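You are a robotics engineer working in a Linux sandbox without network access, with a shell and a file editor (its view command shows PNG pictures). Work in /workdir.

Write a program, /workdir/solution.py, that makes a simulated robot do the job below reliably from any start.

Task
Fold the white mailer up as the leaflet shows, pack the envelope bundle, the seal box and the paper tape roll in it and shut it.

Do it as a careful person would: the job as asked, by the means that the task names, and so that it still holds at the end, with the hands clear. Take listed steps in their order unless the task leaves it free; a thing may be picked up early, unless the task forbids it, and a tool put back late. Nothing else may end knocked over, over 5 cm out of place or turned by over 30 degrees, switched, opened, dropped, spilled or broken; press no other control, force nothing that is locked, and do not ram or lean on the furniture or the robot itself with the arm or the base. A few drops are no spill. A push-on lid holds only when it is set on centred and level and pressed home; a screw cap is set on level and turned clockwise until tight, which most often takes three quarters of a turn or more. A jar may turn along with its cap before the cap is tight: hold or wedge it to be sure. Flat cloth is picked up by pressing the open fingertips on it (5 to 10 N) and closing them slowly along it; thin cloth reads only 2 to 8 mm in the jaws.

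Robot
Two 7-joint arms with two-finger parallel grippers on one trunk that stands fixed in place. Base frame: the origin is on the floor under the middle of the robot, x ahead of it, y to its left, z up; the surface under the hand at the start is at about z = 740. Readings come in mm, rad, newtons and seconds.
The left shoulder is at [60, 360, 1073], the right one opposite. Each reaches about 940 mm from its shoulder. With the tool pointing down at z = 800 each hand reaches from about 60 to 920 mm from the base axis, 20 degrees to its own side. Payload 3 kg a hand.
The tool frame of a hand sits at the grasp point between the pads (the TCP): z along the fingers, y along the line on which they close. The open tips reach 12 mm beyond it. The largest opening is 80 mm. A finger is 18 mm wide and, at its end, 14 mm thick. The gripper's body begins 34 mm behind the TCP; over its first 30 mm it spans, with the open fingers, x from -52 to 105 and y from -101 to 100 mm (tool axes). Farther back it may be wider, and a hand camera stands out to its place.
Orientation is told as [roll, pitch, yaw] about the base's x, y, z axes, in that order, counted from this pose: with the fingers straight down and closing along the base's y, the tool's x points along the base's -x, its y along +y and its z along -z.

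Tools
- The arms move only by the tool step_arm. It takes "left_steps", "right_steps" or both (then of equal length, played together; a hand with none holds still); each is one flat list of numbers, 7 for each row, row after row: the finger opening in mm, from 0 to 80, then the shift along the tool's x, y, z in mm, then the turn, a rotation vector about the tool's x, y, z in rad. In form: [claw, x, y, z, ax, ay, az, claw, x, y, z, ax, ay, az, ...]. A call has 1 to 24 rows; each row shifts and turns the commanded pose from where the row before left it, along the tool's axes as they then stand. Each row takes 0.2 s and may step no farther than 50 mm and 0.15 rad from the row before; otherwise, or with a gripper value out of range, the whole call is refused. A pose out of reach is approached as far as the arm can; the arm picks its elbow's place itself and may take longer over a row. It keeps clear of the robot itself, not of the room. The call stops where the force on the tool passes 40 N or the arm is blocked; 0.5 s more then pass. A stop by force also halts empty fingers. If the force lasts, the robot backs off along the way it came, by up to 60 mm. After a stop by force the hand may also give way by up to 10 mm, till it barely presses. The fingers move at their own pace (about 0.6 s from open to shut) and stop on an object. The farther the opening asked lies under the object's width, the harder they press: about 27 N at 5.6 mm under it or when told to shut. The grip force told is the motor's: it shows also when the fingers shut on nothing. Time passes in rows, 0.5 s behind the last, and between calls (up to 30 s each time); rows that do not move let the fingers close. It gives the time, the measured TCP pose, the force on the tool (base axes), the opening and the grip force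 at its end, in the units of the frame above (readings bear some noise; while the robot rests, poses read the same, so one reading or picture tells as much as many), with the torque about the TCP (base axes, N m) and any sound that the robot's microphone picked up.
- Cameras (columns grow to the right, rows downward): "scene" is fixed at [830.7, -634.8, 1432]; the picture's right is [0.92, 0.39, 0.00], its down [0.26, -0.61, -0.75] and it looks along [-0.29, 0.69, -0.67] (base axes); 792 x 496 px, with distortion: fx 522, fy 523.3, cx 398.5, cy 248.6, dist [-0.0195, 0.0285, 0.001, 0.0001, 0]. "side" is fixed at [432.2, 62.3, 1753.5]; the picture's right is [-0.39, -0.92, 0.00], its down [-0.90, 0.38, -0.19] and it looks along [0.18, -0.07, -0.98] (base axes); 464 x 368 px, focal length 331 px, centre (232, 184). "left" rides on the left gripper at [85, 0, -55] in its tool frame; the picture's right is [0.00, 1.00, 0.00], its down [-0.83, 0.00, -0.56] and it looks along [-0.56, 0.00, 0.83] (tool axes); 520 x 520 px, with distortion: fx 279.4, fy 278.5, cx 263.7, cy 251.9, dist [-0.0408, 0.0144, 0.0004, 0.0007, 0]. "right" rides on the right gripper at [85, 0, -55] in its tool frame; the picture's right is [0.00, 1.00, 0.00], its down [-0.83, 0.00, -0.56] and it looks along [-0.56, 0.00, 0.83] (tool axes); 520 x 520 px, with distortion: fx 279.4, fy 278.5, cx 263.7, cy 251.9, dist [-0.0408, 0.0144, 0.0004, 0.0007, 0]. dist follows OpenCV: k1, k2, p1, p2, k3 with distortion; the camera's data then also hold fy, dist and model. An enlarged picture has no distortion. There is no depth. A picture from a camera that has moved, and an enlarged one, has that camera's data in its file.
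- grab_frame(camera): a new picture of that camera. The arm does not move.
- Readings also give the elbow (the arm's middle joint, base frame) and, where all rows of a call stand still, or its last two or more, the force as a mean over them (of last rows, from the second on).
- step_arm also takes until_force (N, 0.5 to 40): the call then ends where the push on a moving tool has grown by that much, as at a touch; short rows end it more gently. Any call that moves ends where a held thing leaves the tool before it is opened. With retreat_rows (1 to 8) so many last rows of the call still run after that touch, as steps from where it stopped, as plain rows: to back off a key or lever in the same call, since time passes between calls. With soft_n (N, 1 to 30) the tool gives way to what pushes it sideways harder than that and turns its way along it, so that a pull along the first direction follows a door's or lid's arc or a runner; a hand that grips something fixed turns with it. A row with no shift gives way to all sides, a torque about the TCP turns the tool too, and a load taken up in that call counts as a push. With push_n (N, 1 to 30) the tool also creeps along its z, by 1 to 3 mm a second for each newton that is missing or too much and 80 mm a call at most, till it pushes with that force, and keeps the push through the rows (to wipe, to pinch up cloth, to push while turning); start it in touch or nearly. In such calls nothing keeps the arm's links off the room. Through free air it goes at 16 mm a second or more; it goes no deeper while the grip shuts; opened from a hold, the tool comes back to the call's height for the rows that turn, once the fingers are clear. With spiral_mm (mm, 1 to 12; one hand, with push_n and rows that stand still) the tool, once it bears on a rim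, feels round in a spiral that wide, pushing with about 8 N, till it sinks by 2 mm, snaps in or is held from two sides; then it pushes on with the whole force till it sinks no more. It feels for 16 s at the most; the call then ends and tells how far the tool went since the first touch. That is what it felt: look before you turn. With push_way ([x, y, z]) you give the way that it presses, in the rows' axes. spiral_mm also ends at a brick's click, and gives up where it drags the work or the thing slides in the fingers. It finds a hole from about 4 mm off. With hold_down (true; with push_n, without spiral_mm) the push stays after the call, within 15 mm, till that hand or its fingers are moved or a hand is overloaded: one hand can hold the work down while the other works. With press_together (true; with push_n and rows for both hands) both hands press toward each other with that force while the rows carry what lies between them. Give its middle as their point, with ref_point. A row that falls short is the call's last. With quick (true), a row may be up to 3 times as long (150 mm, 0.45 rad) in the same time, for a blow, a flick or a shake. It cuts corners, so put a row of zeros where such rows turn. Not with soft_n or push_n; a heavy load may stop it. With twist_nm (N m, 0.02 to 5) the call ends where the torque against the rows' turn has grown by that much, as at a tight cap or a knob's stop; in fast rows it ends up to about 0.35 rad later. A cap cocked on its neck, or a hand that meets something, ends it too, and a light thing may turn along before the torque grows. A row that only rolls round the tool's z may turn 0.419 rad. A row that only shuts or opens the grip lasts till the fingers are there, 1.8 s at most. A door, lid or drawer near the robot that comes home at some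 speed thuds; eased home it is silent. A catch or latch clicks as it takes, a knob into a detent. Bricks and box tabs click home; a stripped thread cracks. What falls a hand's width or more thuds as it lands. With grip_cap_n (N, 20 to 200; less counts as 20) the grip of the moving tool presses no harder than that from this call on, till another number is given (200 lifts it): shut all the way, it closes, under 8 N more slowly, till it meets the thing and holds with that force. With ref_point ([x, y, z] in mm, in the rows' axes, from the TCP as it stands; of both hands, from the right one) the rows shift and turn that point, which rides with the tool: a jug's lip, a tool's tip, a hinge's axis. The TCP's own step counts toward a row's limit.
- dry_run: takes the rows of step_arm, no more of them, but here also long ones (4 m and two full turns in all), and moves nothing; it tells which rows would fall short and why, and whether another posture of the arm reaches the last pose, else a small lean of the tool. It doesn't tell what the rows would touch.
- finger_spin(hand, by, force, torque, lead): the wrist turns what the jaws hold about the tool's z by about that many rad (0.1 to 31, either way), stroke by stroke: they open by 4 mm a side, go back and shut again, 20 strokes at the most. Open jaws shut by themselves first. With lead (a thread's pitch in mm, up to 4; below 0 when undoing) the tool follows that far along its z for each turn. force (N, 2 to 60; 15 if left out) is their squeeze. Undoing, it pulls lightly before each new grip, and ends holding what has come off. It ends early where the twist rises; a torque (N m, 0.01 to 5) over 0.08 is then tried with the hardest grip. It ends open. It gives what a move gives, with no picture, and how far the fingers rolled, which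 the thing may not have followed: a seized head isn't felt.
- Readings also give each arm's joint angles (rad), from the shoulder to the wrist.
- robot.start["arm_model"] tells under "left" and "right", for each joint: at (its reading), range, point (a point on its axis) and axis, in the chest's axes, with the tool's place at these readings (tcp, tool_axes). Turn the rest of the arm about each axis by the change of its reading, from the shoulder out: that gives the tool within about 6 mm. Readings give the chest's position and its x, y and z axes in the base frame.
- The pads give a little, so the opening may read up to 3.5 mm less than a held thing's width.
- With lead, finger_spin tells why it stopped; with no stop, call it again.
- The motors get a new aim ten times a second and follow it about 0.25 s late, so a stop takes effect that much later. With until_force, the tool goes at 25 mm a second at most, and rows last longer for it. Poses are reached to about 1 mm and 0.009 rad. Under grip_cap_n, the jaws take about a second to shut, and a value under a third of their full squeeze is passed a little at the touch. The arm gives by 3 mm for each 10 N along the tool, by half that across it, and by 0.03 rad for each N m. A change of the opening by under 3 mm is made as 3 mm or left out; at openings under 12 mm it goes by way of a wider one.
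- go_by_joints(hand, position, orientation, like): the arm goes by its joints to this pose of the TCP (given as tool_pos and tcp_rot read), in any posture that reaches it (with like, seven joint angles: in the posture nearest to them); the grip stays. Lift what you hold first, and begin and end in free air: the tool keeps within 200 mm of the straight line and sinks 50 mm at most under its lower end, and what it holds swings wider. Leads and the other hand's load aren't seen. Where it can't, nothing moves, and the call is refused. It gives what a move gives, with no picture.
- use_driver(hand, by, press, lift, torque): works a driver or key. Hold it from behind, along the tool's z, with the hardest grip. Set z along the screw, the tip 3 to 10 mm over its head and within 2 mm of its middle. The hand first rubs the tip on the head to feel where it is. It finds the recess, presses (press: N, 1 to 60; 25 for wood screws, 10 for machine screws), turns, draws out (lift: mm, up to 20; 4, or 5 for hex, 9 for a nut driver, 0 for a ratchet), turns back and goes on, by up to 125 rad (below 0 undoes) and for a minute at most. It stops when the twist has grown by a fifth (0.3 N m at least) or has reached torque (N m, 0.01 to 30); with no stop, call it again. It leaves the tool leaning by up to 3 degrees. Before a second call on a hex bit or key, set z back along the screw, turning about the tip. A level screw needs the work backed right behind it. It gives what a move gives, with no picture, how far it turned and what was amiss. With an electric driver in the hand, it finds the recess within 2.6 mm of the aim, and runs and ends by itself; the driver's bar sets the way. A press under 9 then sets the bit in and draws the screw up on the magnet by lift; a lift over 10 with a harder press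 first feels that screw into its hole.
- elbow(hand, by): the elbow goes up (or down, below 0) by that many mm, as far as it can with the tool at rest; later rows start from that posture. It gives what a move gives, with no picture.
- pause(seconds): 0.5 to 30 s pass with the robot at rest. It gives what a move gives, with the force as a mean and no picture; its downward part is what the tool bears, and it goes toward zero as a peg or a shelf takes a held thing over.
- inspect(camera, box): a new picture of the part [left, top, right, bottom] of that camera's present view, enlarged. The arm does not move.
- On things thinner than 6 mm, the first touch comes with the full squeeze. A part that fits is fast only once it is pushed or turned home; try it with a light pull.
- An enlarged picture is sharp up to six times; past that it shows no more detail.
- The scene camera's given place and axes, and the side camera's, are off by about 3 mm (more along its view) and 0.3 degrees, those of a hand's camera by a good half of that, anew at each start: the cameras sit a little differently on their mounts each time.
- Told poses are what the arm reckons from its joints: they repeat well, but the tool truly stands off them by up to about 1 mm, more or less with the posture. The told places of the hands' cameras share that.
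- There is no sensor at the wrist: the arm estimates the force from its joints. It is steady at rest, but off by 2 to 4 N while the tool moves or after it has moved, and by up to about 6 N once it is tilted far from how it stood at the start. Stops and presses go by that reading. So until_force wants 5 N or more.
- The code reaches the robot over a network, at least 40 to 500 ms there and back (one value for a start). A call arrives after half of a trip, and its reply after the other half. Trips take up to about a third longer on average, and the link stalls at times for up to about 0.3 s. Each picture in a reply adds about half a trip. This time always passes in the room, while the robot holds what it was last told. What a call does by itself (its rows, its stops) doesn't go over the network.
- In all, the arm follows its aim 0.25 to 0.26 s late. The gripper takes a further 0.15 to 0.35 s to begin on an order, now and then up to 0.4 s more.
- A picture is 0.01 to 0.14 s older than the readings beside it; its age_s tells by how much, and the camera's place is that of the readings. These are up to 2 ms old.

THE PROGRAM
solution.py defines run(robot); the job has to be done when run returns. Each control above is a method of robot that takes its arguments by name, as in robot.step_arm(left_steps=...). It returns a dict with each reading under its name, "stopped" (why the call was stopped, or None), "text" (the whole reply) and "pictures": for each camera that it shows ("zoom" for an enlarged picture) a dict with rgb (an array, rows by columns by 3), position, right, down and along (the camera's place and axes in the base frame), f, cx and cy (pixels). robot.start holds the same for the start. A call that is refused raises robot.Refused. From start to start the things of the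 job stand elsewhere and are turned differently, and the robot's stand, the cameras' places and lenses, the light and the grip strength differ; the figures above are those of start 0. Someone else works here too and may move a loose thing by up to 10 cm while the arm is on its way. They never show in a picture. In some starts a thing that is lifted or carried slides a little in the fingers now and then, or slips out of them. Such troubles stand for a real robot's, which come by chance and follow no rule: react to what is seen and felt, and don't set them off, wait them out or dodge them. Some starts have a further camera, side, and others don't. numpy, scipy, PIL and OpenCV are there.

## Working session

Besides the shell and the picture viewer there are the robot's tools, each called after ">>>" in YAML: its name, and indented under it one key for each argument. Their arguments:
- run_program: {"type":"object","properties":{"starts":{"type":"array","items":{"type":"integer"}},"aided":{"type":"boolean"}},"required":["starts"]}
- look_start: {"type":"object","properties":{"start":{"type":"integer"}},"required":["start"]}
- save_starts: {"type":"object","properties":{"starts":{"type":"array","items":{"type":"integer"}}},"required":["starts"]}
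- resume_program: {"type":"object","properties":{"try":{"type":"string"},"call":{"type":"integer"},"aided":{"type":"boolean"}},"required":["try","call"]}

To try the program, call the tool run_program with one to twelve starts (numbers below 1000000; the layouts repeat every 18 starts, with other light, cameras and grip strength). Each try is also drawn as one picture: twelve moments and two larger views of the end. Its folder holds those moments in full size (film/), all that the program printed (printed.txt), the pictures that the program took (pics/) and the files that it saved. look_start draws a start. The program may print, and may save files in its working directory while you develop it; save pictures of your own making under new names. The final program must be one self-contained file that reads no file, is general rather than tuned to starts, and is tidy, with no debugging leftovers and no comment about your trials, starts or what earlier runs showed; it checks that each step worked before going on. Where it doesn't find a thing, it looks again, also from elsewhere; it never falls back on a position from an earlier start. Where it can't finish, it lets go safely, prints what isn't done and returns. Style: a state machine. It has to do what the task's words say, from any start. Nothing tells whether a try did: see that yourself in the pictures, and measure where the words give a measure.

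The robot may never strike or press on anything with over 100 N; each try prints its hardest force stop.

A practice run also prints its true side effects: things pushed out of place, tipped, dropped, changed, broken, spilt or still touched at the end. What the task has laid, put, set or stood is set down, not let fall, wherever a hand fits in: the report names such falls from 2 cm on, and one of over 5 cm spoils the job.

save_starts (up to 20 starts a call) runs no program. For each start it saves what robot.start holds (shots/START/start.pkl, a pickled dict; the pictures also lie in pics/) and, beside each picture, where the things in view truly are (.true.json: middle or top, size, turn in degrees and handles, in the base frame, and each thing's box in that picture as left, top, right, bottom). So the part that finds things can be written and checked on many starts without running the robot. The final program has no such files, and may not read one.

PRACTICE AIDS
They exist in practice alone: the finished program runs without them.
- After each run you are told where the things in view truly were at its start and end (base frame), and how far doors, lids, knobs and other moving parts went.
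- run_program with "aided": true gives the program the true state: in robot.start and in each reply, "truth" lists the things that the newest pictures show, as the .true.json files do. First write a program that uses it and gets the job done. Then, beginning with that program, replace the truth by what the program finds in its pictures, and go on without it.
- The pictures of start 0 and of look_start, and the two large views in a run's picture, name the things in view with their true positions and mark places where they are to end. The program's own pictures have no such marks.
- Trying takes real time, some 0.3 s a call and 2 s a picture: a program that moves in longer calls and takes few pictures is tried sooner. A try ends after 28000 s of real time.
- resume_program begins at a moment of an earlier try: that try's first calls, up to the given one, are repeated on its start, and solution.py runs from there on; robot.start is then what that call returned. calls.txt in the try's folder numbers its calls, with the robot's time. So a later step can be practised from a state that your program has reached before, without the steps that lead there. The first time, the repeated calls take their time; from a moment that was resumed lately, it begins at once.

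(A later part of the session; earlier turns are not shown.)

```bash
cd /workdir && cat src/d_ops.py
```

```text
# ---------------------------------------------------------------- hand work on the mailer
# Poses are given in the mailer's frame: origin in the middle of its floor, v toward the lid.
# Headings: FRONT and BACK are -v and +v; a side is +1 or -1 along u.

FRONT, BACK = -90, 90
LEAD = (-HALF, 0, TIP)      # the fingertips' lower edge that faces away from the camera
HEEL = (HALF, 0, TIP)       # the one on the camera's side


def side_heading(side):
    return 0 if side > 0 else 180


def in_corner(box, corner, gap, z=0.0):
    """Shut fingertips in the inside corner between an ear and a side."""
    R = attitude(180)
    clear = [HALF * abs(axis @ R[:, 0]) + FINGER * abs(axis @ R[:, 1]) + gap for axis in box.R.T[:2]]
    return Pose(box.place((corner[0] * (EAR_TIP + clear[0]), corner[1] * (SIDE_HALF + clear[1]), z + TIP)), R, 0)


def about_pivot(pivot, yaw):
    return Frame(*(pivot - rot(EZ, yaw) @ PIVOT)[:2], yaw)


def slide_way(box, goal, step, turn):
    """The blank goes straight to where it has room, and turns there."""
    start, end, by = box.place(PIVOT), goal.place(PIVOT), wrap(goal.yaw - box.yaw)
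    return ([about_pivot(pivot, box.yaw) for pivot in np.linspace(start, end, 2 + int(np.linalg.norm(end - start) / step))]
            + [about_pivot(end, box.yaw + angle) for angle in np.linspace(0, by, 2 + int(abs(by) / turn))])


def floor_hold(box, v, heading, lean):
    return box.pose((0, v, CARD + 4), attitude(heading, lean), 80, HEEL)


def side_hold(box, side):
    return box.pose((side * 180, 0, CARD + 4), attitude(side_heading(side), 18), 70, HEEL)


def wall_pinch(box, grip, opening, wall=89.0, over=0.0):
    """Astride the front wall at `grip`, a pair of u and the hand's lean away from the middle."""
    u, lean = grip
    tilt = rot(EX, 90 - wall)
    point = vec(u, -HALF_DEPTH, CARD / 2) + tilt @ vec(0, 0, 45 + over)
    return box.pose(point, tilt @ attitude(side_heading(u), lean), opening)


def end_grip(side):
    return side * 54, 20


def middle_grip(side):
    return side * 40, -12


def flap_push(box, u, way, length, angle, lean, lap=0.0, deep=11.0):
    """Behind a flap that is hinged on the floor's front (way -1) or back (+1) edge and stands at `angle`."""
    R = attitude(way * BACK, lean)
    along, outer = vec(0, way * cos(angle), sin(angle)), vec(0, way * sin(angle), -cos(angle))
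    edge = vec(u, way * HALF_DEPTH, 0) + CARD / 2 * (EZ + outer) + (length - lap) * along
    return box.pose(edge + deep * (R[:, 2] if angle + lean < 90 else -along), R, 6, LEAD)


def side_push(box, side, u, v, z, opening, roll=0.0, pad=False):
    """The inner finger's lower edge (its pad's, with `pad`) at this place, the jaws closing along u."""
    part = (0, side * (opening / 2 + (0 if pad else FINGER)), TIP)
    return box.pose((side * u, v, z), attitude(FRONT, 0, -side * roll), opening, part)


def astride(box, side, z, opening, roll=1.5):
    return box.pose((side * 80.2, -9, z), attitude(FRONT, 0, -side * roll), opening)


def ear_push(box, side, u, v, z, yaw, lean):
    return box.pose((side * u, v, z), attitude(FRONT + side * yaw, lean), 80, (0, side * (40 + FINGER / 2), TIP))


def lid_grip(box, side, place, roll, opening, ahead=0.0, tip=0.0):
    """The hand rolled toward the front; `place` is where its point `ahead` of the jaws' middle goes."""
    return box.pose((0, *place), attitude(side_heading(side), 0, side * roll), opening, (0, side * ahead, tip))


def on_lid(box, side, lid, roll, opening):
    return lid_grip(box, side, on_tuck(lid, 0, -33, CARD / 2), roll, opening, -opening / 2, TIP)


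# The way down of lid and tuck between the jaws: their two angles, the hand's roll and the slack of the jaws.
LID_WAY = [(12, 110, -15, 12), (25, 119, -5, 0), (55, 117, 20, 0), (66, 111, 20, 0)]

# The way of the inner fingertip round an ear's crease: u, v, z, yaw and lean of the hand.
FRONT_EAR_WAY = [(112, -84, 36, 0, 0), (113, -62, 36, 0, 0), (112, -46, 36, 0, 0), (108, -33, 36, 0, 0),
                 (99, -24, 36, 0, 0), (86, -20, 36, 0, 0), (72, -20, 36, 0, 0), (61, -24, 36, 0, 0),
                 (56, -27, 36, 0, 0)]
BACK_EAR_WAY = [(124, 84, 35, 62, 37), (121, 70, 35, 60, 37), (118, 57, 37, 50, 35), (116, 44, 37, 35, 35),
                (110, 31, 38, 18, 34), (99, 22, 39, 5, 32), (84, 18, 39, 0, 31), (68, 19, 39, 0, 30),
                (58, 25, 39, 0, 30), (54, 28, 39, 0, 30)]


class Folder:
    """The movements that fold the mailer. Each is told where the mailer lies."""

    def __init__(self, arms, confirm):
        self.arms = arms
        self.confirm = confirm      # checks with the hands that have come close that the mailer is still there

    def feel_table(self, hand, pose):
        """`pose` has the fingertips on the nominal table; returns how much higher the real one is."""
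        self.arms.move(hand, pose.shifted(EZ * 6), step=20)
        touched = self.arms.touch(hand, -EZ, 14)
        if touched is None or abs(touched.p[2] - pose.p[2]) > 5:
            raise Trouble('the table is not where it should be')
        return touched.p[2] - pose.p[2]

    # Sliding the flat blank: a fingertip in each of two opposite inside corners of its outline.

    def slide(self, box, goal, corners):
        arms = self.arms
        arms.travel({hand: in_corner(box, corners[hand], 7, 25) for hand in HANDS}, 120)
        self.confirm(box, HANDS)
        level = {hand: self.feel_table(hand, in_corner(box, corners[hand], 7)) + 0.8 for hand in HANDS}

        def both(frames, gap, up=0.0):
            return {hand: [in_corner(f, corners[hand], gap, level[hand] + up) for f in frames] for hand in HANDS}

        arms.together(both([box], 7))
        arms.together(both([box], 1.2), step=2)
        arms.together(both(slide_way(box, goal, 6, 2), 1.2), jolts=3)
        arms.together(both([goal], 5), step=3)
        arms.together(both([goal], 5, 40))

    # A flat flap is started by friction: a fingertip presses on its cut edge and carries it up a little.

    def start_flap(self, hand, at, length, lap, top):
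        """`at(distance from the hinge, height)` gives the pose. Leaves the fingertip on the table, before the edge."""
        level = self.feel_table(hand, at(length + 9, 0)) + 0.2

        def arc(angle, lap):
            return at((length - lap) * cos(angle), level + (length - lap) * sin(angle))

        self.arms.move(hand, arc(0, -9), arc(0, lap(0)), step=4)
        self.arms.move(hand, *[arc(angle, lap(angle)) for angle in np.linspace(0, top, 13)[1:]])
        self.arms.move(hand, arc(top, -12), arc(top / 2, -16), arc(2, -14), step=15)
        return level

    def come_to(self, box, holder, hold, hand, pose, height):
        self.arms.travel({holder: hold.shifted(EZ * 25), hand: pose}, height)
        self.confirm(box, HANDS)
        self.arms.move(holder, hold, step=15)

    def start_lid(self, box, holder, hand, firmer):
        def at(distance, height):
            return box.pose((0, HALF_DEPTH + distance, height), attitude(BACK), 30, LEAD)

        self.come_to(box, holder, floor_hold(box, -10, FRONT, 0), hand, at(LID_CHAIN + 9, 25), 120)
        self.arms.press(holder)
        self.start_flap(hand, at, LID_CHAIN, lambda angle: 6 + firmer, 32)
        self.arms.lift_off(holder)

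    def start_front(self, box, holder, hand, side, firmer):
        def at(distance, height):
            return box.pose((side * 36, -HALF_DEPTH - distance, height), attitude(FRONT), 6, LEAD)

        self.come_to(box, holder, floor_hold(box, 32, BACK, 12), hand, at(FRONT_HEIGHT + 9, 25), 120)
        self.arms.press(holder)
        self.start_flap(hand, at, FRONT_HEIGHT, lambda angle: 5.5 + firmer, 45)
        self.arms.lift_off(holder)

    def raise_back(self, box, holder, hand, side):
        """Carry the lid over by its tuck, then crease the back wall far beyond upright so that it stays up."""
        arms, u = self.arms, side * 30

        def tuck(angle):
            lean, lap = np.interp(angle, (25, 70), (0, 38)), np.interp(angle, (3, 25, 60), (4, 3.5, 2))
            return flap_push(box, u, 1, LID_CHAIN, angle, lean, lap, 10)

        def wall(angle):
            return flap_push(box, u, 1, BACK_HEIGHT, angle, np.interp(angle, (92, 130), (38, 28)))

        def behind(v, z, lean=38):
            return box.pose((u, v, z), attitude(BACK, lean), 6, LEAD)

        outside = behind(HALF_DEPTH + LID_CHAIN + 11, 0, 0)
        self.come_to(box, holder, side_hold(box, side), hand, outside.shifted(EZ * 25), 120)
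        level = self.feel_table(hand, outside) + 0.5
        arms.press(holder)
        arms.move(hand, outside.shifted(EZ * level), behind(HALF_DEPTH + LID_CHAIN - 4, level, 0), step=4)
        arms.move(hand, *map(tuck, np.linspace(4, 135, 46)))
        arms.wait(2)
        arms.move(hand, *map(tuck, np.linspace(130, 62, 10)), behind(150, 58), behind(85, 55))
        arms.move(hand, wall(92), step=8)
        arms.move(hand, *map(wall, np.linspace(95, 135, 8)), *map(wall, np.linspace(137, 156, 12)))
        arms.wait(12)
        arms.move(hand, *map(wall, np.linspace(150, 92, 8)), behind(130, 55), behind(200, 70, 20))
        arms.lift_off(holder)

    def raise_front(self, box, holder, hand, side):
        arms, u = self.arms, side * 36

        def wall(angle):
            lean = np.interp(angle, (40, 90, 130), (0, 22, 33))
            return flap_push(box, u, -1, FRONT_HEIGHT, angle, lean, np.interp(angle, (16, 55), (4, 0)))

        outside = box.pose((u, -HALF_DEPTH - FRONT_HEIGHT - 11, 0), attitude(FRONT), 6, LEAD)
        self.come_to(box, holder, side_hold(box, side), hand, outside.shifted(EZ * 25), 250)
        level = self.feel_table(hand, outside) + 0.5
        arms.press(holder)
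        arms.move(hand, outside.shifted(EZ * level), wall(16), step=4)
        arms.move(hand, *map(wall, np.linspace(19, 135, 27)), *map(wall, np.linspace(137, 146, 8)))
        arms.wait(12)
        arms.move(hand, *map(wall, np.linspace(140, 65, 8)))
        arms.lift_off(holder)

    def pinch_front(self, box, hand, grip):
        """Hold the mailer by its front wall. The hand's body also keeps the lid from nodding forward."""
        arms = self.arms
        arms.travel({hand: wall_pinch(box, grip, 50, 76, 50)})
        self.confirm(box, [hand])
        arms.move(hand, wall_pinch(box, grip, 50, 76), wall_pinch(box, grip, 20), step=15, turn=0.06)
        arms.grip(hand, 0)
        if not 1 < arms.measured(hand).opening < 5:
            raise Trouble('the front wall is not between the fingers')

    def let_go_front(self, hand, grip):
        held, plain = self.arms.aim[hand], wall_pinch(Frame(0, 0, 0), grip, 0)
        turn = held.R @ plain.R.T
        box = Frame(*(held.p - turn @ plain.p)[:2], bearing(turn[:, 0]))
        self.arms.grip(hand, 50)
        self.arms.move(hand, wall_pinch(box, grip, 50, 76), wall_pinch(box, grip, 50, 76, 50), turn=0.08)

    def carry(self, box, goal, hand, grip):
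        frames = [box.toward(goal, share) for share in np.linspace(0, 1, 20)]
        self.arms.move(hand, *[wall_pinch(f, grip, 0).shifted(EZ * 2) for f in frames], wall_pinch(goal, grip, 0))

    def fold_ear(self, box, hand, side, way):
        """Crease an ear far inward, so that it springs back to a right angle."""
        poses = [ear_push(box, side, *point) for point in way]
        if way is BACK_EAR_WAY:
            approach = [ear_push(box, side, 165, v, *way[0][2:]) for v in (20, way[0][1])]
        else:
            approach = [poses[0].shifted(EZ * 45)]
        self.arms.travel({hand: approach[0]}, 130)
        self.arms.move(hand, *approach, poses[0], step=20)
        self.arms.move(hand, *poses, step=9, turn=0.12)
        self.arms.wait(3)
        self.arms.move(hand, *poses[:3:-1], poses[4].shifted(box.R @ vec(0, -12 * (way is BACK_EAR_WAY), 45)), step=14)

    def start_side(self, box, hand, side, firmer):
        def at(distance, height):
            return side_push(box, side, HALF_LENGTH + distance, -34, height, 0)

        self.arms.travel({hand: at(SIDE_CHAIN + 9, 25)}, 130)
        return self.start_flap(hand, at, SIDE_CHAIN, lambda angle: 5 + firmer + angle / 9, 38)

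    def roll_side(self, box, hand, side, level):
        """Carry the side up by its tab and over the ears, until both its walls lie between the jaws."""
        arms = self.arms

        def at(u, z, opening=0, roll=0.0, pad=False):
            return side_push(box, side, u, -9, z, opening, roll, pad)

        def rising(angle):
            radius = np.interp(angle, (0, 90), (132, 126))
            return at(HALF_LENGTH + radius * cos(angle), max(level, radius * sin(angle) - 9), np.interp(angle, (64, 90), (0, 80)))

        def over(angle):
            radius = np.interp(angle, (90, 180), (53, 50))
            u = np.interp(angle, (90, 180), (84, 77)) + radius * cos(angle)
            return at(u, 65 + radius * sin(angle), 80, np.interp(angle, (110, 170), (0, 15)))

        arms.travel({hand: at(231, 25)}, 130)
        arms.move(hand, at(231, level + 0.5), step=10)
        arms.move(hand, at(216, level + 0.5), step=4)
        arms.move(hand, *map(rising, [*range(4, 64, 4), *range(64, 91, 2)]))
        arms.move(hand, *map(over, range(95, 166, 5)))
        arms.move(hand, self.inner_wall(box, side, 178, 80), step=4)
        arms.move(hand, *[self.inner_wall(box, side, 180, opening) for opening in (72, 64, 56)],
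                  *[self.inner_wall(box, side, angle) for angle in range(180, 271, 5)])

    def catch_side(self, box, hand, side):
        """Roll up a side that has sprung half open: the outer finger sets it upright, the inner one comes over it."""
        def at(angle, opening=80, roll=30):
            point = side * (HALF_LENGTH + 52 * cos(angle) + 1.9 * sin(angle)), -9, 52 * sin(angle)
            return box.pose(point, attitude(FRONT, 0, -side * roll), opening, (0, -side * opening / 2, TIP))

        outside = at(41).shifted(box.R[:, 0] * side * 25)
        self.arms.travel({hand: outside.shifted(EZ * 50)}, 150)
        self.arms.move(hand, outside, step=15)
        self.arms.move(hand, *map(at, np.linspace(41, 90, 12)), step=6)
        self.arms.move(hand, *[at(90, opening) for opening in (72, 64, 56, 50, 50)])
        self.arms.move(hand, *[self.inner_wall(box, side, angle) for angle in range(180, 271, 5)], turn=0.04)

    def lock_side(self, box, hand, side, clicks):
        """Squeeze the double wall and press its rim with the palm till the tab clicks into its slot,
        which makes more than `clicks`; says if it did."""
        arms = self.arms

        def go(roll, *stations):
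            arms.move(hand, *[astride(box, side, z, opening, roll) for z, opening in stations], step=3)

        def squeeze():
            """Work the inner wall in until only its tab is left to go."""
            for z in (46, 49, 52) * 3:
                go(1.5, (z, 13), (z, 6), (z, 6))
                if not 12 < arms.measured(hand).opening < 26:
                    break
            return 7.3 < arms.measured(hand).opening < 13.5

        def press(roll):
            """Under the palm, the squeeze slides the tab over the floor to its slot."""
            go(roll, (35, 12), (28.5, 12), *[(28.5, 6)] * 3)
            go(roll, (25.5, 6), *[(25.5, 12)] * 3)

        for rolls in ((1.5, 0, 3.5, 0), (-1.5, 1.5, 3.5, 0), (1.5, 5, 0, -2.5)):
            if arms.clicks > clicks or not squeeze():
                break
            arms.grip(hand, 12)
            for roll in rolls:
                if arms.clicks == clicks:
                    press(roll)
        if arms.clicks > clicks:
            go(0, (34, 18), (34, 18), *[(25.5, 18)] * 3)
        go(1.5, (46, 18))
        arms.grip(hand, 60)
        arms.move(hand, astride(box, side, 105, 60).shifted(-11 * box.R[:, 1]))
        return arms.clicks > clicks

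    @staticmethod
    def inner_wall(box, side, angle, opening=None):
        """The inner finger on the inner wall, which points at `angle`; the outer one on the outer wall."""
        radius = np.interp(angle, (235, 270), (39, 30))     # rising, the finger helps the tab over the floor
        u = INNER + radius * cos(angle) - CARD / 2 * abs(sin(angle))
        z = RIM + radius * sin(angle) + CARD / 2 * abs(cos(angle))
        roll = np.interp(angle, (180, 235), (15, 0))
        return side_push(box, side, u, -9, z, opening or (85.2 - u) / cos(roll), roll, True)

    def fold_wing(self, box, hand, side):
        """From the side: sweep the wing round with one finger and squeeze it flat against the lid."""
        arms, R = self.arms, attitude(side_heading(side), 70)

        def at(u, v, opening, pad=True):
            return box.pose((side * u, v, 122), R, opening, (-HALF, side * (opening / 2 + (0 if pad else FINGER)), TIP))

        def on_wing(angle):
            radius = 38 if angle < 90 else np.interp(angle, (90, 168), (24.5, 28))
            u = WING_HINGE + radius * cos(angle) + CARD / 2 * sin(angle)
            v = 51 - radius * sin(angle) + CARD / 2 * cos(angle)
            return at(u, v, 34 if angle < 90 else np.interp(angle, (90, 115, 150), (60.5, 54.5, 53)) - v, angle >= 90)

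        outside = at(150, 68, 34, False)
        arms.travel({hand: outside}, 150)
        arms.move(hand, on_wing(-22), step=15)
        arms.move(hand, *map(on_wing, range(-12, 169, 6)), on_wing(168))
        arms.wait(3)
        arms.move(hand, *map(on_wing, range(156, 100, -12)), at(66, 22, 45), at(110, 22, 45), step=15)

    # The tuck and the lid are worked with the jaws closing along v and the camera away from the holder.

    def hold_rim(self, box, hand, side):
        """Two fingertips on the outer edge of a finished side, clear of the lid's way."""
        pose = box.pose((side * 78, 0, RIM + CARD / 2 + 7), attitude(side_heading(side), 40), 60, LEAD)
        self.arms.travel({hand: pose.shifted(EZ * 25)}, 130)
        self.confirm(box, [hand])
        self.arms.move(hand, pose, step=15)
        self.arms.press(hand, 14)

    def bend_tuck(self, box, hand, side, lid):
        """Pinch the tuck and tip it forward."""
        def pinched(lid, tuck, opening, reach=36.0):
            return lid_grip(box, side, on_tuck(lid, tuck, reach), lid + tuck, opening)

        arms = self.arms
        arms.travel({hand: pinched(lid, 0, 70, 80)}, 260)
        arms.move(hand, pinched(lid, 0, 70), step=20)
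        arms.grip(hand, 0)
        if not 1 < arms.measured(hand).opening < 5:
            raise Trouble('the tuck is not between the fingers')
        arms.move(hand, *[pinched(lid + (-47 - lid) * share, 107 * share, 0) for share in np.linspace(0, 1, 20)])
        arms.wait(4)
        arms.move(hand, *[pinched(-47 + 47 * share, 107 - 47 * share, 0) for share in np.linspace(0, 1, 10)])
        arms.move(hand, *[pinched(0, 60, 70)] * 3, pinched(0, 60, 70, 90))

    def shut_lid(self, box, hand, side, lid, tuck):
        """Press the tuck round with one finger, take tuck and lid between the jaws and lead them down."""
        arms = self.arms

        def vee(lid, tuck, roll, slack):
            point = on_tuck(lid, tuck, 33, CARD / 2)
            span = ((vec(HALF_DEPTH, RIM) - point) @ vec(cos(lid), sin(lid)) + CARD / 2) / cos(lid - roll)
            opening = np.clip(span + slack, 0, 80)
            return lid_grip(box, side, point, roll, opening, opening / 2, TIP)

        roll = np.interp(lid, (0, 25, 55), (-25, -5, 20))
        stations = [(lid, tuck - 20, roll, 80), (lid, 90, roll, 40)] + [(max(lid, to), *rest) for to, *rest in LID_WAY if to > lid - 12]
        arms.travel({hand: vee(lid, tuck - 35, roll, 80).shifted(EZ * 20)}, 250)
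        arms.move(hand, vee(*stations[0]), step=15)
        for start, end in zip(stations, stations[1:]):
            arms.move(hand, *[vee(*station) for station in np.linspace(start, end, 9)[1:]])
        arms.move(hand, *[on_lid(box, side, *station) for station in np.linspace((66, 20, 45), (69, 0, 60), 12)])
        self.press_lid(box, hand, side, 70)

    def press_lid(self, box, hand, side, lid):
        """With one fingertip, from this angle till it lies between the rims."""
        self.arms.move(hand, *[on_lid(box, side, angle, 0, 60) for angle in np.linspace(lid, 92, 12)])
        self.arms.wait(3)
        self.arms.move(hand, on_lid(box, side, 92, 0, 60).shifted(EZ * 60), step=10)

    def press_lid_home(self, box, hand, side):
        """Shut a lid whose tuck is in already."""
        self.arms.travel({hand: on_lid(box, side, 55, 0, 60)})
        self.press_lid(box, hand, side, 55)


# How a thing is held: `frame` lies at its middle with the jaws closing along u, `reach` ahead of the fingers' heels.
Grasp = namedtuple('Grasp', 'frame width reach')


def grasp_pose(frame, v, height, opening):
    """The fingers' heels at `v`, holding a thing whose bottom is `height` over the table."""
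    return frame.pose((0, v, height + 7.5), attitude(FRONT, 8), opening, HEEL)


class Packer:
    """The movements that carry the small things."""

    def __init__(self, arms):
        self.arms = arms

    def hover(self, hand, grasp):
        self.arms.travel({hand: grasp_pose(grasp.frame, -grasp.reach, 55, 80)}, 120)

    def drag(self, hand, thing, place, box, side):
        """Draw a thing away from the mailer's side, with the fingertips on its top."""
        u, v, _ = box.local(place.origin)
        on_top = box.pose((u + side * 6, v, thing.height), attitude(side_heading(side), 28), 18, HEEL)
        self.arms.travel({hand: on_top.shifted(EZ * 8)}, 130)
        touched = self.arms.touch(hand, -EZ, 14)
        if touched:
            end = touched.shifted(box.R[:, 0] * (side * 225 - u) - EZ)
            self.arms.move(hand, touched.shifted(-EZ), end, end.shifted(EZ * 15), step=6)

    def pick(self, hand, grasp):
        arms, opening = self.arms, min(80, grasp.width + 26)

        def at(height, opening):
            return grasp_pose(grasp.frame, -grasp.reach, height, opening)

        arms.move(hand, at(55, opening), at(20, opening), step=20)
        stop, _ = arms.play({hand: [at(0, opening)]}, step=5, until_force=9)
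        if stop:
            raise Trouble('a finger came down on something')
        arms.grip(hand, 0)
        arms.move(hand, at(28, 0), step=15)
        self.check(hand, grasp)

    def check(self, hand, grasp):
        if abs(self.arms.measured(hand).opening - grasp.width) > 6:
            raise Trouble('the jaws do not hold the thing')

    def lower(self, hand):
        """Straight down till the thing rests on something."""
        pose = self.arms.aim[hand]
        self.arms.play({hand: [pose.shifted(EZ * (TABLE + 20 - pose.p[2]))]}, step=5, until_force=9)

    def put_down(self, hand, grasp, frame):
        arms, opening = self.arms, min(80, grasp.width + 20)
        arms.travel({hand: grasp_pose(frame, -grasp.reach, 28, 0)}, 45)
        self.check(hand, grasp)
        arms.play({hand: [grasp_pose(frame, -grasp.reach, 0, 0)]}, step=5, until_force=9)
        arms.grip(hand, opening)
        arms.move(hand, grasp_pose(frame, -grasp.reach, 50, opening), step=25)

    def bring(self, hand, grasp, box, side):
        """Low over the table, wide round the wings, to the mailer's side."""
        arms = self.arms
        u, v, _ = box.local(arms.aim[hand].p)
        if v > -20 and side * u < 250:
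            arms.move(hand, arms.aim[hand].shifted(box.R[:, 0] * (side * 250 - u)), step=25)
        arms.travel({hand: grasp_pose(box, -22, 28, 0).shifted(box.R[:, 0] * side * 250)}, 45)

    def lay(self, hand, grasp, box, side, seat, height):
        """Over the rim well in front of the lid, and down onto what is packed so far, or till the palm meets the rims.
        A thing that comes to rest too high is taken back to the table."""
        arms, opening, v = self.arms, grasp.width + 10, seat - grasp.reach
        way = [grasp_pose(box, -22, z, 0).shifted(box.R[:, 0] * side * u) for u, z in ((140, 28), (125, 74), (0, 74))]
        self.check(hand, grasp)
        arms.move(hand, *way, step=25)
        self.check(hand, grasp)
        laid = grasp_pose(box, v, max(height + 1, 15), 0)
        arms.play({hand: [grasp_pose(box, v - 3.5, 70, 0), laid]}, step=5, until_force=9)
        if arms.measured(hand).p[2] > laid.p[2] + 16:
            arms.move(hand, *way[::-1], step=25)
            self.put_down(hand, grasp, Frame(*box.place((side * 230, -10, 0))[:2], box.yaw))
            raise Trouble('the thing does not go into the mailer')
        arms.grip(hand, opening)
        arms.move(hand, grasp_pose(box, v - 2, 45, opening), grasp_pose(box, -22, 85, opening), step=25)
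```

```bash
cd /workdir && cat src/c_eyes.py src/e_plan.py
```

```text
# ---------------------------------------------------------------- seeing

CAMERA = vec(85, 0, -55)                                    # the hand camera's place and axes in the tool frame
CAMERA_AXES = np.array([[0, 1, 0], [-cos(34), 0, -sin(34)], [-sin(34), 0, cos(34)]]).T
CELL = 2.0                                                  # the map of the table: its cell size and corner
MAP_CORNER = vec(200, -720)
MAP_POINTS = np.stack([*np.meshgrid(np.arange(200, 1000, CELL), np.arange(-720, 600, CELL), indexing='ij'),
                       np.full((400, 660), TABLE)], -1)
SURE, LIKELY, STILL_THERE = 0.65, 0.5, 0.42                 # shares of the mailer's edges that have to be found


def dot(a, b):
    return np.sum(a * b, -1)


def ramp(value, zero, one):
    return np.clip((value - zero) / (one - zero), 0, 1)


def map_at(chart, points):
    cells = np.round((points[..., :2] - MAP_CORNER) / CELL).astype(int)
    return chart[np.clip(cells[..., 0], 0, chart.shape[0] - 1), np.clip(cells[..., 1], 0, chart.shape[1] - 1)]


def map_of(outlines):
    """The cells of the map that these outlines cover."""
    chart = np.zeros(MAP_POINTS.shape[:2], np.uint8)
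    for outline in outlines:
        cv2.fillPoly(chart, [np.round((outline[:, :2] - MAP_CORNER) / CELL)[:, ::-1].astype(np.int32)], 1)
    return chart > 0


def distance_to(chart):
    return cv2.distanceTransform((~chart).astype(np.uint8), cv2.DIST_L2, 5).clip(0, 500) * CELL


def hand_boxes(opening, own):
    """Boxes round the parts of a hand (tool frame); a hand's own camera only sees its fingers and palm."""
    half = opening / 2
    boxes = [((-13, half - 3, -12), (13, half + 20, 15)), ((-13, half - 3, -38), (13, half + 30, -6))]
    boxes += [((x0, -y1, z0), (x1, -y0, z1)) for (x0, y0, z0), (x1, y1, z1) in boxes] + [((-24, -105, -60), (24, 105, -30))]
    if not own:
        boxes += [((-36, -105, -116), (36, 105, -50)), ((-56, -26, -90), (112, 26, -44)), ((-60, -60, -330), (60, 60, -110))]
    return np.array(boxes)


class View:
    """A picture from a hand's camera, with its colours counted in multiples of the table's green."""

    def __init__(self, picture, hand, hands, green):
        self.picture, self.hand, self.hands = picture, hand, hands
        self.colours = (cv2.GaussianBlur(picture['rgb'].astype(np.float32), (0, 0), 0.7) + 6) / (green + 6).astype(np.float32)
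        self.mount(np.zeros(6))

    def mount(self, error):
        """Correct the camera's told place by its mounting error: a shift (mm) and a turn (degrees) in tool axes."""
        R = self.hands[self.hand].R
        told = np.column_stack([self.picture[name] for name in ('right', 'down', 'along')])
        self.eye, self.axes = self.picture['position'] + R @ error[:3], rot(R @ error[3:], 1) @ told

    def pixels(self, points):
        local, picture = (points - self.eye) @ self.axes, self.picture
        x, y = (local[..., i] / np.maximum(local[..., 2], 1) for i in (0, 1))
        k1, k2, p1, p2, k3 = picture.get('dist', np.zeros(5))
        r2 = np.minimum(x * x + y * y, 4)
        gain = 1 + r2 * (k1 + r2 * (k2 + r2 * k3))
        x, y = x * gain + 2 * p1 * x * y + p2 * (r2 + 2 * x * x), y * gain + p1 * (r2 + 2 * y * y) + 2 * p2 * x * y
        return picture['cx'] + picture['f'] * x, picture['cy'] + picture.get('fy', picture['f']) * y

    def sample(self, points):
        """The colours at a two-dimensional array of points."""
        x, y = (np.float32(part - 0.5) for part in self.pixels(points))
        return cv2.remap(self.colours, x, y, cv2.INTER_LINEAR, borderMode=cv2.BORDER_REPLICATE)

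    def shows(self, points):
        """Which points lie in the picture with no hand in front of them."""
        x, y = self.pixels(points)
        rows, columns = self.colours.shape[:2]
        clear = (x > 3) & (x < columns - 3) & (y > 3) & (y < rows - 3)
        for hand, pose in self.hands.items():
            start, rays = (self.eye - pose.p) @ pose.R, (points - self.eye) @ pose.R + 1e-9
            for low, high in hand_boxes(pose.opening, hand == self.hand):
                a, b = (low - start) / rays, (high - start) / rays
                enter, leave = np.minimum(a, b).max(-1), np.maximum(a, b).min(-1)
                clear &= (enter > leave) | (enter > 1) | (leave < 0)
        return clear

    def on_plane(self, points, height=TABLE):
        """Where the rays through these points meet a level plane."""
        rays = points - self.eye
        return self.eye + rays * ((height - self.eye[2]) / np.minimum(rays[..., 2:], -1e-3))


def tint(colours):
    """Red and blue against green, as logarithms: the table has (0, 0) in any light."""
    logs = np.log(colours)
    return logs[..., 0] - logs[..., 1], logs[..., 2] - logs[..., 1]


def greenness(colours):
    return ramp(np.hypot(*tint(colours)), 0.2, 0.1) * ramp(colours[..., 1], 0.25, 0.4)


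def whiteness(colours):
    red, blue = tint(colours)
    return ramp(np.hypot(red - 0.27, blue - 0.13), 0.16, 0.08) * ramp(colours[..., 1], 0.6, 0.9)


def table_green(rgb):
    red, green, blue = rgb.reshape(-1, 3).T.astype(float)
    greenish = (green > 1.17 * red) & (green > 1.02 * blue) & (green > 45)
    return np.median(rgb.reshape(-1, 3)[greenish], 0) if greenish.mean() > 0.03 else None


# Found edges of one view: the numbers of their samples, and in the camera's axes the normals of the planes of sight
# in which they lie. `lift` says which face of the card makes the edge. `hits` and `tried` count the samples found
# and looked for, with those that fall on one spot of the picture counted once.
Edges = namedtuple('Edges', 'view samples planes lift hits tried')


def find_edges(view, mailer, bare, reach):
    """Look within `reach` of the model for its outline against the bare table and for brown cuts against white."""
    place, outward, normal = mailer.edges()
    rays = unit(place - view.eye)
    across = unit(np.cross(rays, np.cross(outward, normal)))
    flanks = place + across * vec(3, -3)[:, None, None]
    on_card = np.isfinite(mailer.first_hit(view.eye, flanks))
    shown = view.shows(flanks).all(0) & (mailer.first_hit(view.eye, place + outward * 0.7) > 0.985)
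    on_table = ~on_card & map_at(bare, view.on_plane(flanks))
    cuts = np.flatnonzero(shown & ~on_table.any(0) & EDGE_CUT & (dot(outward, rays) < -0.35))
    flank, outline = np.nonzero(on_table & shown)
    samples = np.concatenate([outline, cuts])
    if not len(samples):
        return Edges(view, samples, np.zeros((0, 3)), np.zeros(0), 0, 0)
    across = across[samples] * np.concatenate([1 - 2 * flank, np.ones(len(cuts))])[:, None]
    is_outline = np.arange(len(samples)) < len(outline)
    lift = is_outline * np.sign(dot(normal[samples], across)) * CARD / 2
    middle = place[samples] + normal[samples] * lift[:, None]

    step, wide = 0.5, 5
    offsets = np.arange(-round(reach / step) - wide - 1, round(reach / step) + wide + 2) * step
    colours = view.sample(middle[:, None] + across[:, None] * offsets[:, None])

    def beside(values, by):
        return values[:, wide + by:values.shape[1] - wide + by]

    pale, blue = colours[..., 0] - colours[..., 1], colours[..., 2]
    contrast = np.interp(beside(colours[..., 1], -wide), (0.7, 1.3), (0.07, 0.14))      # card in the shade has less
    falling = (beside(pale, -2) - beside(pale, 2)) / contrast * beside(greenness(colours), wide)
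    valley = (1 - beside(blue, 0) / np.minimum(beside(blue, -wide), beside(blue, wide))) / 0.14
    strength = np.where(is_outline[:, None], falling, valley)
    best = 1 + np.argmax(strength[:, 1:-1], 1)
    before, peak, after = (strength[np.arange(len(best)), best + by] for by in (-1, 0, 1))
    found = (peak > 1) & (peak >= before) & (peak >= after)
    offset = offsets[wide + best] + step / 2 * (after - before) / np.maximum(2 * peak - before - after, 1e-6)
    sight = unit(middle + across * offset[:, None] - view.eye)
    planes = unit(across - sight * dot(across, sight)[:, None]) @ view.axes
    spots = rays[samples] * np.linalg.norm(mailer.origin + EZ * 40 - view.eye)
    weights = 1 / np.maximum(0, 1 - cdist(spots, spots) / 6).sum(1)
    return Edges(view, samples[found], planes[found], lift[found], weights[found].sum(), weights.sum())


def edge_gaps(mailer, found):
    """How far (mm) the model's edges lie from the found ones."""
    place, _, normal = mailer.edges()
    return np.concatenate([dot((place[e.samples] + normal[e.samples] * e.lift[:, None] - e.view.eye) @ e.view.axes, e.planes)
                           for e in found])


def support(views, mailer, bare, reach=2.5):
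    """How well the pictures bear the model out: a score, and the share of its edges that are found."""
    found = [find_edges(view, mailer, bare, reach) for view in views]
    hits, tried = sum(e.hits for e in found), sum(e.tried for e in found)
    return 1.5 * hits - 0.5 * tried, hits / max(tried, 1)


def fit(views, mailer, bare, slack, reaches=(6, 3, 2)):
    """Refine the mailer's place and the folds named in `slack` (name -> likely error in degrees)."""
    def model(x):
        return Mailer(*x[:3], mailer.folds | dict(zip(slack, x[3:])))

    def errors(x, found, scale):
        gaps = edge_gaps(model(x), found)
        return np.concatenate([scale * np.sign(gaps) * np.sqrt(np.log1p((gaps / scale) ** 2)), (x - guess) / spread])

    guess = vec(*mailer.origin[:2], mailer.yaw, *[mailer.folds[name] for name in slack])
    spread, x = vec(30, 30, 15, *slack.values()), guess
    for reach in reaches:
        found = [find_edges(view, model(x), bare, reach) for view in views]
        x = least_squares(errors, x, args=(found, reach / 3), x_scale=spread, ftol=1e-4, max_nfev=12).x
    return model(x)


def best_of(views, mailers, bare):
    """The mailer that the pictures bear out best; the first one, if they show no difference."""
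    return mailers[np.argmax([support(views, mailer, bare)[0] + 3 * (i == 0) for i, mailer in enumerate(mailers)])]


def track(views, mailer, bare, before):
    """Measure the mailer. It should be about as given; `before` has the earlier angles of the folds just worked."""
    slack = {name: 15 if name in before else 2 for name, angle in mailer.folds.items() if name in before or abs(angle) > 2}
    expected, mailer = mailer.folds, fit(views, mailer, bare, slack, (10, 6, 3))
    if sum(abs(expected[name] - angle) > 30 for name, angle in before.items()) > 1:
        partly = [mailer.folded({name: angle + (expected[name] - angle) * share for name, angle in before.items()})
                  for share in np.linspace(0, 1, 41)]
        mailer = fit(views, best_of(views, [mailer, *partly], bare), bare, slack, (6, 3))
    for name, angle in before.items():
        lever = {'back wall': 220, 'lid': 160}.get(name, 130 if 'outer' in name else 60)
        angles = np.arange(min(angle - 6, expected[name] - 15), max(angle, expected[name]) + 20, np.degrees(4 / lever))
        mailer = best_of(views, [mailer] + [mailer.folded({name: angle}) for angle in angles], bare)
    return fit(views, mailer, bare, slack, (3, 2))


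def stamp(polygons, cell, half):
    image = np.zeros((2 * half + 1, 2 * half + 1), np.uint8)
    for polygon in polygons:
        cv2.fillPoly(image, [np.round((polygon[:, 1::-1] / cell + half) * 16).astype(np.int32)], 1, shift=4)
    return image


def ringed(shape, cells):
    """A pattern for matching: +1 on the shape, -1 on a ring round it."""
    wide = cv2.dilate(shape, cv2.getStructuringElement(cv2.MORPH_ELLIPSE, (2 * cells + 1, 2 * cells + 1)))
    return 2 * np.float32(shape) - wide


def level_grid(middle, cell, half):
    steps = np.arange(-half, half + 1) * cell
    return middle + np.stack([*np.meshgrid(steps, steps, indexing='ij'), np.zeros((len(steps), len(steps)))], -1)


def locate(views, mailer, radius, turns):
    """Search within `radius` of the mailer's supposed place, at each of `turns`, for white inside its edges
    and green outside them. The pictures are laid on level planes, each for the edges of that height;
    high edges sway, and count for less."""
    cell, half, free, layer = 4.0, 80, int(radius / 4), 12.0
    place, outward, _ = (part[::2] for part in mailer.edges())
    scores = np.zeros((len(turns), 2 * free + 1, 2 * free + 1), np.float32)
    for view in views:
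        outside = place + 8 * outward
        points = np.vstack([place - 6 * outward, outside[np.isinf(mailer.first_hit(view.eye, outside))]]) - mailer.origin
        levels = np.round(points[:, 2] / layer) * layer
        for level in np.unique(levels):
            grid = level_grid(mailer.origin + EZ * level, cell, half + free)
            colours = view.sample(grid)
            white = np.float32((whiteness(colours) - greenness(colours)) * view.shows(grid) / (1 + (level / 70) ** 2))
            for number in np.flatnonzero(levels == level):
                seen = white if number < len(place) else -2 * white
                for score, turn in zip(scores, turns):
                    row, column = (half + 0.5 + vec([cos(turn), -sin(turn)], [sin(turn), cos(turn)]) @ points[number, :2] / cell).astype(int)
                    score += seen[row:row + len(score), column:column + len(score)]
    turn, *shift = np.unravel_index(scores.argmax(), scores.shape)
    return mailer.at(Frame(*mailer.origin[:2] + (vec(*shift) - free) * cell, wrap(mailer.yaw + turns[turn])))


def likeness(thing, colours):
    red, blue = tint(colours)
    if thing.colour == 'red':
        return ramp(red, 0.5, 0.7) * ramp(blue, -0.3, -0.15)
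    if thing.colour == 'blue':
        return ramp(blue - red, 0.2, 0.35) * ramp(red, 0.15, 0.05)
    return ramp(red - blue, 0.3, 0.38) * ramp(red, 0.75, 0.65) * ramp(colours[..., 1], 0.35, 0.5)


def find_thing(view, thing, near, radius):
    """The frame of a thing that lies on the table within `radius` of `near`, and how well it matches (to 1)."""
    cell = 1.0 if radius < 50 else 2.0
    half, free = int(76 / cell), int(radius / cell)
    middle = vec(*near[:2], TABLE + thing.height)
    grid = level_grid(middle, cell, half + free)
    seen = np.float32(likeness(thing, view.sample(grid)) * view.shows(grid))
    yaws = np.arange(0, 180, 2 if cell == 1 else 10) if thing.colour != 'blue' else [0]
    matches = []
    for yaw in yaws:
        top, mark = (vec(*outline) @ rot(EZ, yaw)[:, :2].T for outline in (thing.outline, thing.mark))
        foot = view.on_plane(top + middle - EZ * thing.height, middle[2]) - middle
        shape = stamp([cv2.convexHull(np.float32(np.vstack([top, foot])[:, :2]))[:, 0]], cell, half)
        pattern = ringed(shape, int(6 / cell)) - 2 * stamp([mark], cell, half)
        matches.append(cv2.matchTemplate(seen, pattern, cv2.TM_CCORR) / np.sum(pattern > 0))
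    matches = np.array(matches)
    weights = np.maximum(matches - matches.max() + 0.02, 0)
    turn, row, column = np.nonzero(weights)
    peak = np.unravel_index(matches.argmax(), matches.shape)
    offsets = np.column_stack([(row - peak[1]) * cell, (column - peak[2]) * cell, wrap(2 * (np.take(yaws, turn) - yaws[peak[0]])) / 2])
    mean = np.average(offsets, 0, weights[turn, row, column] * (np.abs(offsets) < 15).all(1))
    x, y = middle[:2] + (vec(*peak[1:]) - free) * cell + mean[:2]
    return Frame(x, y, yaws[peak[0]] + mean[2]), matches.max()


def spot_thing(views, thing, near, radius):
    """The best find in these views, or None."""
    finds = []
    for view in views:
        place, match = find_thing(view, thing, near, radius)
        if match > 0.2:
            finds.append(find_thing(view, thing, place.origin, 20))
    place, match = max(finds, key=lambda find: find[1], default=(None, 0))
    return place if match > 0.58 else None


def lies_in(view, thing, mailer, base):
    """Does a third of the thing's coloured top show in the open mailer, about `base` over the table?"""
    u, v = np.meshgrid(np.arange(-72, 73), np.arange(-46, 47))
    colours = view.sample(mailer.place(np.stack([u, v, np.full(u.shape, base + thing.height)], -1)))
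    top, mark = (cv2.contourArea(np.float32(outline)) for outline in (thing.outline, thing.mark))
    return likeness(thing, colours).sum() > (top - mark) / 3


def lies_flush(views, mailer, bare):
    """Is the lid right down? If so, the table shows where the corners of a raised lid would be."""
    shut = fit(views, mailer.folded({'lid': 91, 'tuck': 88}), bare, {}, (4, 2))
    corners = shut.place([[(u, *on_tuck(lid, 0, -back)) for lid in range(74, 85, 2) for back in (3, 8, 13, 18)]
                          for u in (-70, 70)])
    green = []
    for view in views:
        free = np.isinf(shut.first_hit(view.eye, corners - 1.5 * EZ)) & map_at(bare, view.on_plane(corners))
        green += list(greenness(view.sample(corners))[free & view.shows(corners)] > 0.5)
    return len(green) >= 6 and np.mean(green) > 0.75


class Eyes:
    """Takes the hands' pictures and knows how their cameras are mounted."""

    def __init__(self, arms):
        self.arms = arms
        self.errors = {hand: np.zeros(6) for hand in HANDS}
        self.green = {hand: vec(88, 117, 98) for hand in HANDS}

    @staticmethod
    def viewpoint(hand, target, outward, slant, distance):
        """From `distance` off and `slant` from straight above, `outward` round from the robot to this hand's side.
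        The target is clear of the fingers."""
        heading = 180 - OUTWARD[hand] * outward
        R = attitude(heading, min(slant - 20, 20))
        place = target + distance * vec(sin(slant) * cos(heading), sin(slant) * sin(heading), cos(slant)) - R @ CAMERA
        away = unit(vec(*place[:2] - SHOULDERS[hand], 0))
        return Pose(place - away * overreach(hand, place + 40 * away), R, 80)

    def snap(self, hand, points=None):
        """A picture, enlarged round `points` if there are any."""
        if points is None:
            picture = self.arms.call('grab_frame', camera=hand)['pictures'][hand]
        else:
            pose, lens = self.arms.measured(hand), self.arms.robot.start['pictures'][hand]
            local = ((points - pose.p) @ pose.R - CAMERA) @ CAMERA_AXES
            pixels = local[:, :2] / np.maximum(local[:, 2:], 1) * lens['f'] + (lens['cx'], lens['cy'])
            size = vec(*lens['rgb'].shape[1::-1])
            corners = np.clip(pixels.min(0) - 30, 0, size - 90), np.clip(pixels.max(0) + 30, 90, size)
            picture = self.arms.call('inspect', camera=hand, box=[int(c) for c in np.concatenate(corners)])['pictures']['zoom']
        green = table_green(picture['rgb'])
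        self.green[hand] = self.green[hand] if green is None else green
        view = View(picture, hand, {name: self.arms.measured(name) for name in HANDS}, self.green[hand])
        view.mount(self.errors[hand])
        return view

    def calibrate(self, views, blank, bare):
        """Views of the flat blank from several headings show how each camera sits on its hand."""
        def gaps(x, found):
            self.errors = dict(zip(HANDS, x[3:].reshape(2, 6)))
            for view in views:
                view.mount(self.errors[view.hand])
            return np.concatenate([edge_gaps(blank.at(Frame(*x[:3])), found), x[3:] / np.tile(np.repeat([4, 0.4], 3), 2)])

        x = vec(*blank.origin[:2], blank.yaw, *self.errors['left'], *self.errors['right'])
        for reach in (6, 3, 2):
            found = [find_edges(view, blank.at(Frame(*x[:3])), bare, reach) for view in views]
            x = least_squares(gaps, x, args=(found,), loss='soft_l1', f_scale=0.6, ftol=1e-5).x
            gaps(x, found)
        return blank.at(Frame(*x[:3]))


# ---------------------------------------------------------------- room to work

WALLS_UP = {'front wall': 90, 'back wall': 90}

# The walls are raised with the blank at `flat`, its lid to one side; the rest is done at `upright`, its front wall
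# toward the robot. `corners` are where the hands slide it, `parking` where to put the things that are in the way.
Plan = namedtuple('Plan', 'flat upright corners parking')


def footprint(thing, place):
    return place.place([(u, v, 0) for u, v in thing.outline])


def radius_of(thing):
    return np.linalg.norm(thing.outline, axis=1).max()


def patch(frame, u0, u1, v0, v1):
    return frame.place([(u0, v0, 0), (u1, v0, 0), (u1, v1, 0), (u0, v1, 0)])


class Table:
    """The table as the first pictures show it: where it is bare, and where something stands that has to stay."""

    def __init__(self, views, blank, places):
        green = np.any([(greenness(view.sample(MAP_POINTS)) > 0.5) & view.shows(MAP_POINTS) for view in views], 0)
        green = cv2.morphologyEx(np.uint8(green), cv2.MORPH_OPEN, np.ones((3, 3), np.uint8))
        top = cv2.fillPoly(np.zeros_like(green), [cv2.convexHull(cv2.findNonZero(green))], 1) > 0
        loose = distance_to(map_of(blank.outlines())) < 5
        loose |= distance_to(map_of(footprint(thing, place) for thing, place in places.items())) < 12
        self.bare = cv2.morphologyEx(np.uint8(top & (green | loose)), cv2.MORPH_CLOSE, np.ones((5, 5), np.uint8)) > 0
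        self.edge = np.median(MAP_POINTS[top.argmax(0), 0, 0][top.any(0)])
        self.to_fixed = distance_to(~self.bare & (MAP_POINTS[..., 0] > self.edge + 10))
        self.to_back = distance_to(~self.bare & (MAP_POINTS[..., 0] > self.edge + 380))

    def back(self, y):
        """How far out the table is bare round this y."""
        blocked = (self.to_back == 0) & (np.abs(MAP_POINTS[..., 1] - y) < 150)
        return MAP_POINTS[..., 0][blocked].min(initial=self.edge + 600)

    def plan(self, blank, places):
        options = [self.weigh(blank, places, y, yaw, far) for y in range(-200, 201, 20) for yaw in (0, 180) for far in HANDS]
        return min(filter(None, options), key=lambda option: option[0])[1]

    def weigh(self, blank, places, y, yaw, far):
        """The cost and the plan of working round this y, with the blank at `yaw` and the hand `far` in the far corner."""
        lid_way, back = 1 if yaw == 0 else -1, self.back(y)
        flat = about_pivot(vec(max(self.edge + 188, min(back - 240, max(590, self.edge + 195))), y, TABLE), yaw)
        upright = Frame(max(self.edge + 90, min(545, back - 215)), y - lid_way * 20, -90)
        corners = {hand: (lid_way if hand == far else -lid_way, lid_way if hand == 'left' else -lid_way) for hand in HANDS}
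        way = slide_way(blank, flat, 30, 8)
        tips = {hand: np.array([in_corner(frame, corners[hand], 7).p for frame in way]) for hand in HANDS}
        if np.min(tips['left'][:, 1] - tips['right'][:, 1]) < 90:
            return None

        walled = blank.folded(WALLS_UP)
        swept = map_of([outline for frame in way for outline in blank.at(frame).outlines()]
                       + [patch(flat.toward(upright, share), -218, 218, -55, 55) for share in np.linspace(0, 1, 12)])
        fingers = map_of([patch(flat, -50, 50, -150, 310), patch(upright, -262, 262, -50, 0)]
                         + [patch(Frame(*tip[:2], 0), -14, 14, -18, 18) for hand in HANDS for tip in tips[hand]])
        lying = distance_to(map_of(blank.outlines())) < 6
        cost = 0.5 * abs(y) + 0.3 * abs(wrap(yaw - blank.yaw))
        cost += 2 * np.sum((swept & (self.to_fixed < 5) | fingers & (self.to_fixed == 0)) & ~lying)
        cost += sum(10 * overreach(hand, tips[hand]).max() + 500 * (tips[hand][0, 0] < self.edge + 10) for hand in HANDS)
        cost += 10 * overreach(SIDES[lid_way], flat.place((lid_way * 105, -HALF_DEPTH, 0)))
        cost += 10 * overreach(SIDES[-lid_way], flat.place((0, 45, 0)))

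        to_work = distance_to(swept | fingers)
        to_box = distance_to(map_of([patch(upright, -85, 85, -55, 55), patch(upright, -128, 128, 35, 55)]))
        staying = {thing: place for thing, place in places.items() if map_at(to_box, place.origin) > 125
                   and to_work[map_of([footprint(thing, place)])].min(initial=99) > 8}
        parking = {}
        for thing in places:
            if thing not in staying:
                spot, lack = self.parking_spot(thing, places, places | parking, to_work, to_box, upright.origin[1])
                parking[thing] = spot
                cost += 40 + 20 * lack
        return cost, Plan(flat, upright, corners, parking)

    def parking_spot(self, thing, places, taken, to_work, to_box, middle):
        """The nearest place out of the way, on the thing's own side, and by how many mm it lacks room."""
        points, radius, start = MAP_POINTS[::3, ::3], radius_of(thing), places[thing].origin
        hand = 'left' if start[1] > middle else 'right'
        room = [to_work[::3, ::3] - radius - 14, to_box[::3, ::3] - 135, self.to_fixed[::3, ::3] - radius - 6,
                self.to_back[::3, ::3] - 75, points[..., 0] - self.edge - radius - 6, -overreach(hand, points + 30 * EX),
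                (points[..., 1] - middle) * np.sign(start[1] - middle) - 120]
        room += [np.linalg.norm(points - place.origin, axis=-1) - radius - radius_of(other) - 32
                 for other, place in taken.items() if other != thing]
        lack = -np.minimum(np.min(room, 0), 0)
        best = np.unravel_index(np.argmin(20 * lack + 0.1 * np.linalg.norm(points - start, axis=-1)), lack.shape)
        return Frame(*points[best][:2], 0), lack[best]

    def grasp(self, thing, place, hand, others, mailer):
        """The way round to take a thing that keeps the hand's body off what stands tall and its fingers off `others`."""
        to_others, options = distance_to(map_of(others + mailer.outlines())), []
        to_tall = np.minimum(self.to_back, distance_to(map_of(o for o in mailer.outlines() if o[:, 2].max() > TABLE + 30)) + 5)
        for turn in range(0, 360, 30 if thing.colour == 'blue' else 90):
            frame = Frame(*place.origin[:2], place.yaw + turn)
            width = np.ptp(frame.local(footprint(thing, place))[:, 0])
            body = frame.place([(u, v - thing.reach, 0) for u, v in ((-101, 0), (-60, 0), (60, 0), (101, 0), (0, -108), (0, 35))])
            tips = frame.place([(way * (width / 2 + out), 0, 0) for way in (-1, 1) for out in (13, 27)])
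            heading = wrap(frame.yaw - 90 - (150 if hand == 'left' else 210))
            cost = abs(heading) + 200 * (abs(heading) > 85) + 5 * np.sum(np.maximum(0, 30 - map_at(to_tall, body)))
            cost += 20 * np.sum(np.maximum(0, 13 - map_at(to_others, tips))) + 1e4 * (width > 62)
            options.append((cost, Grasp(frame, width, thing.reach)))
        return min(options, key=lambda option: option[0])[1]
```

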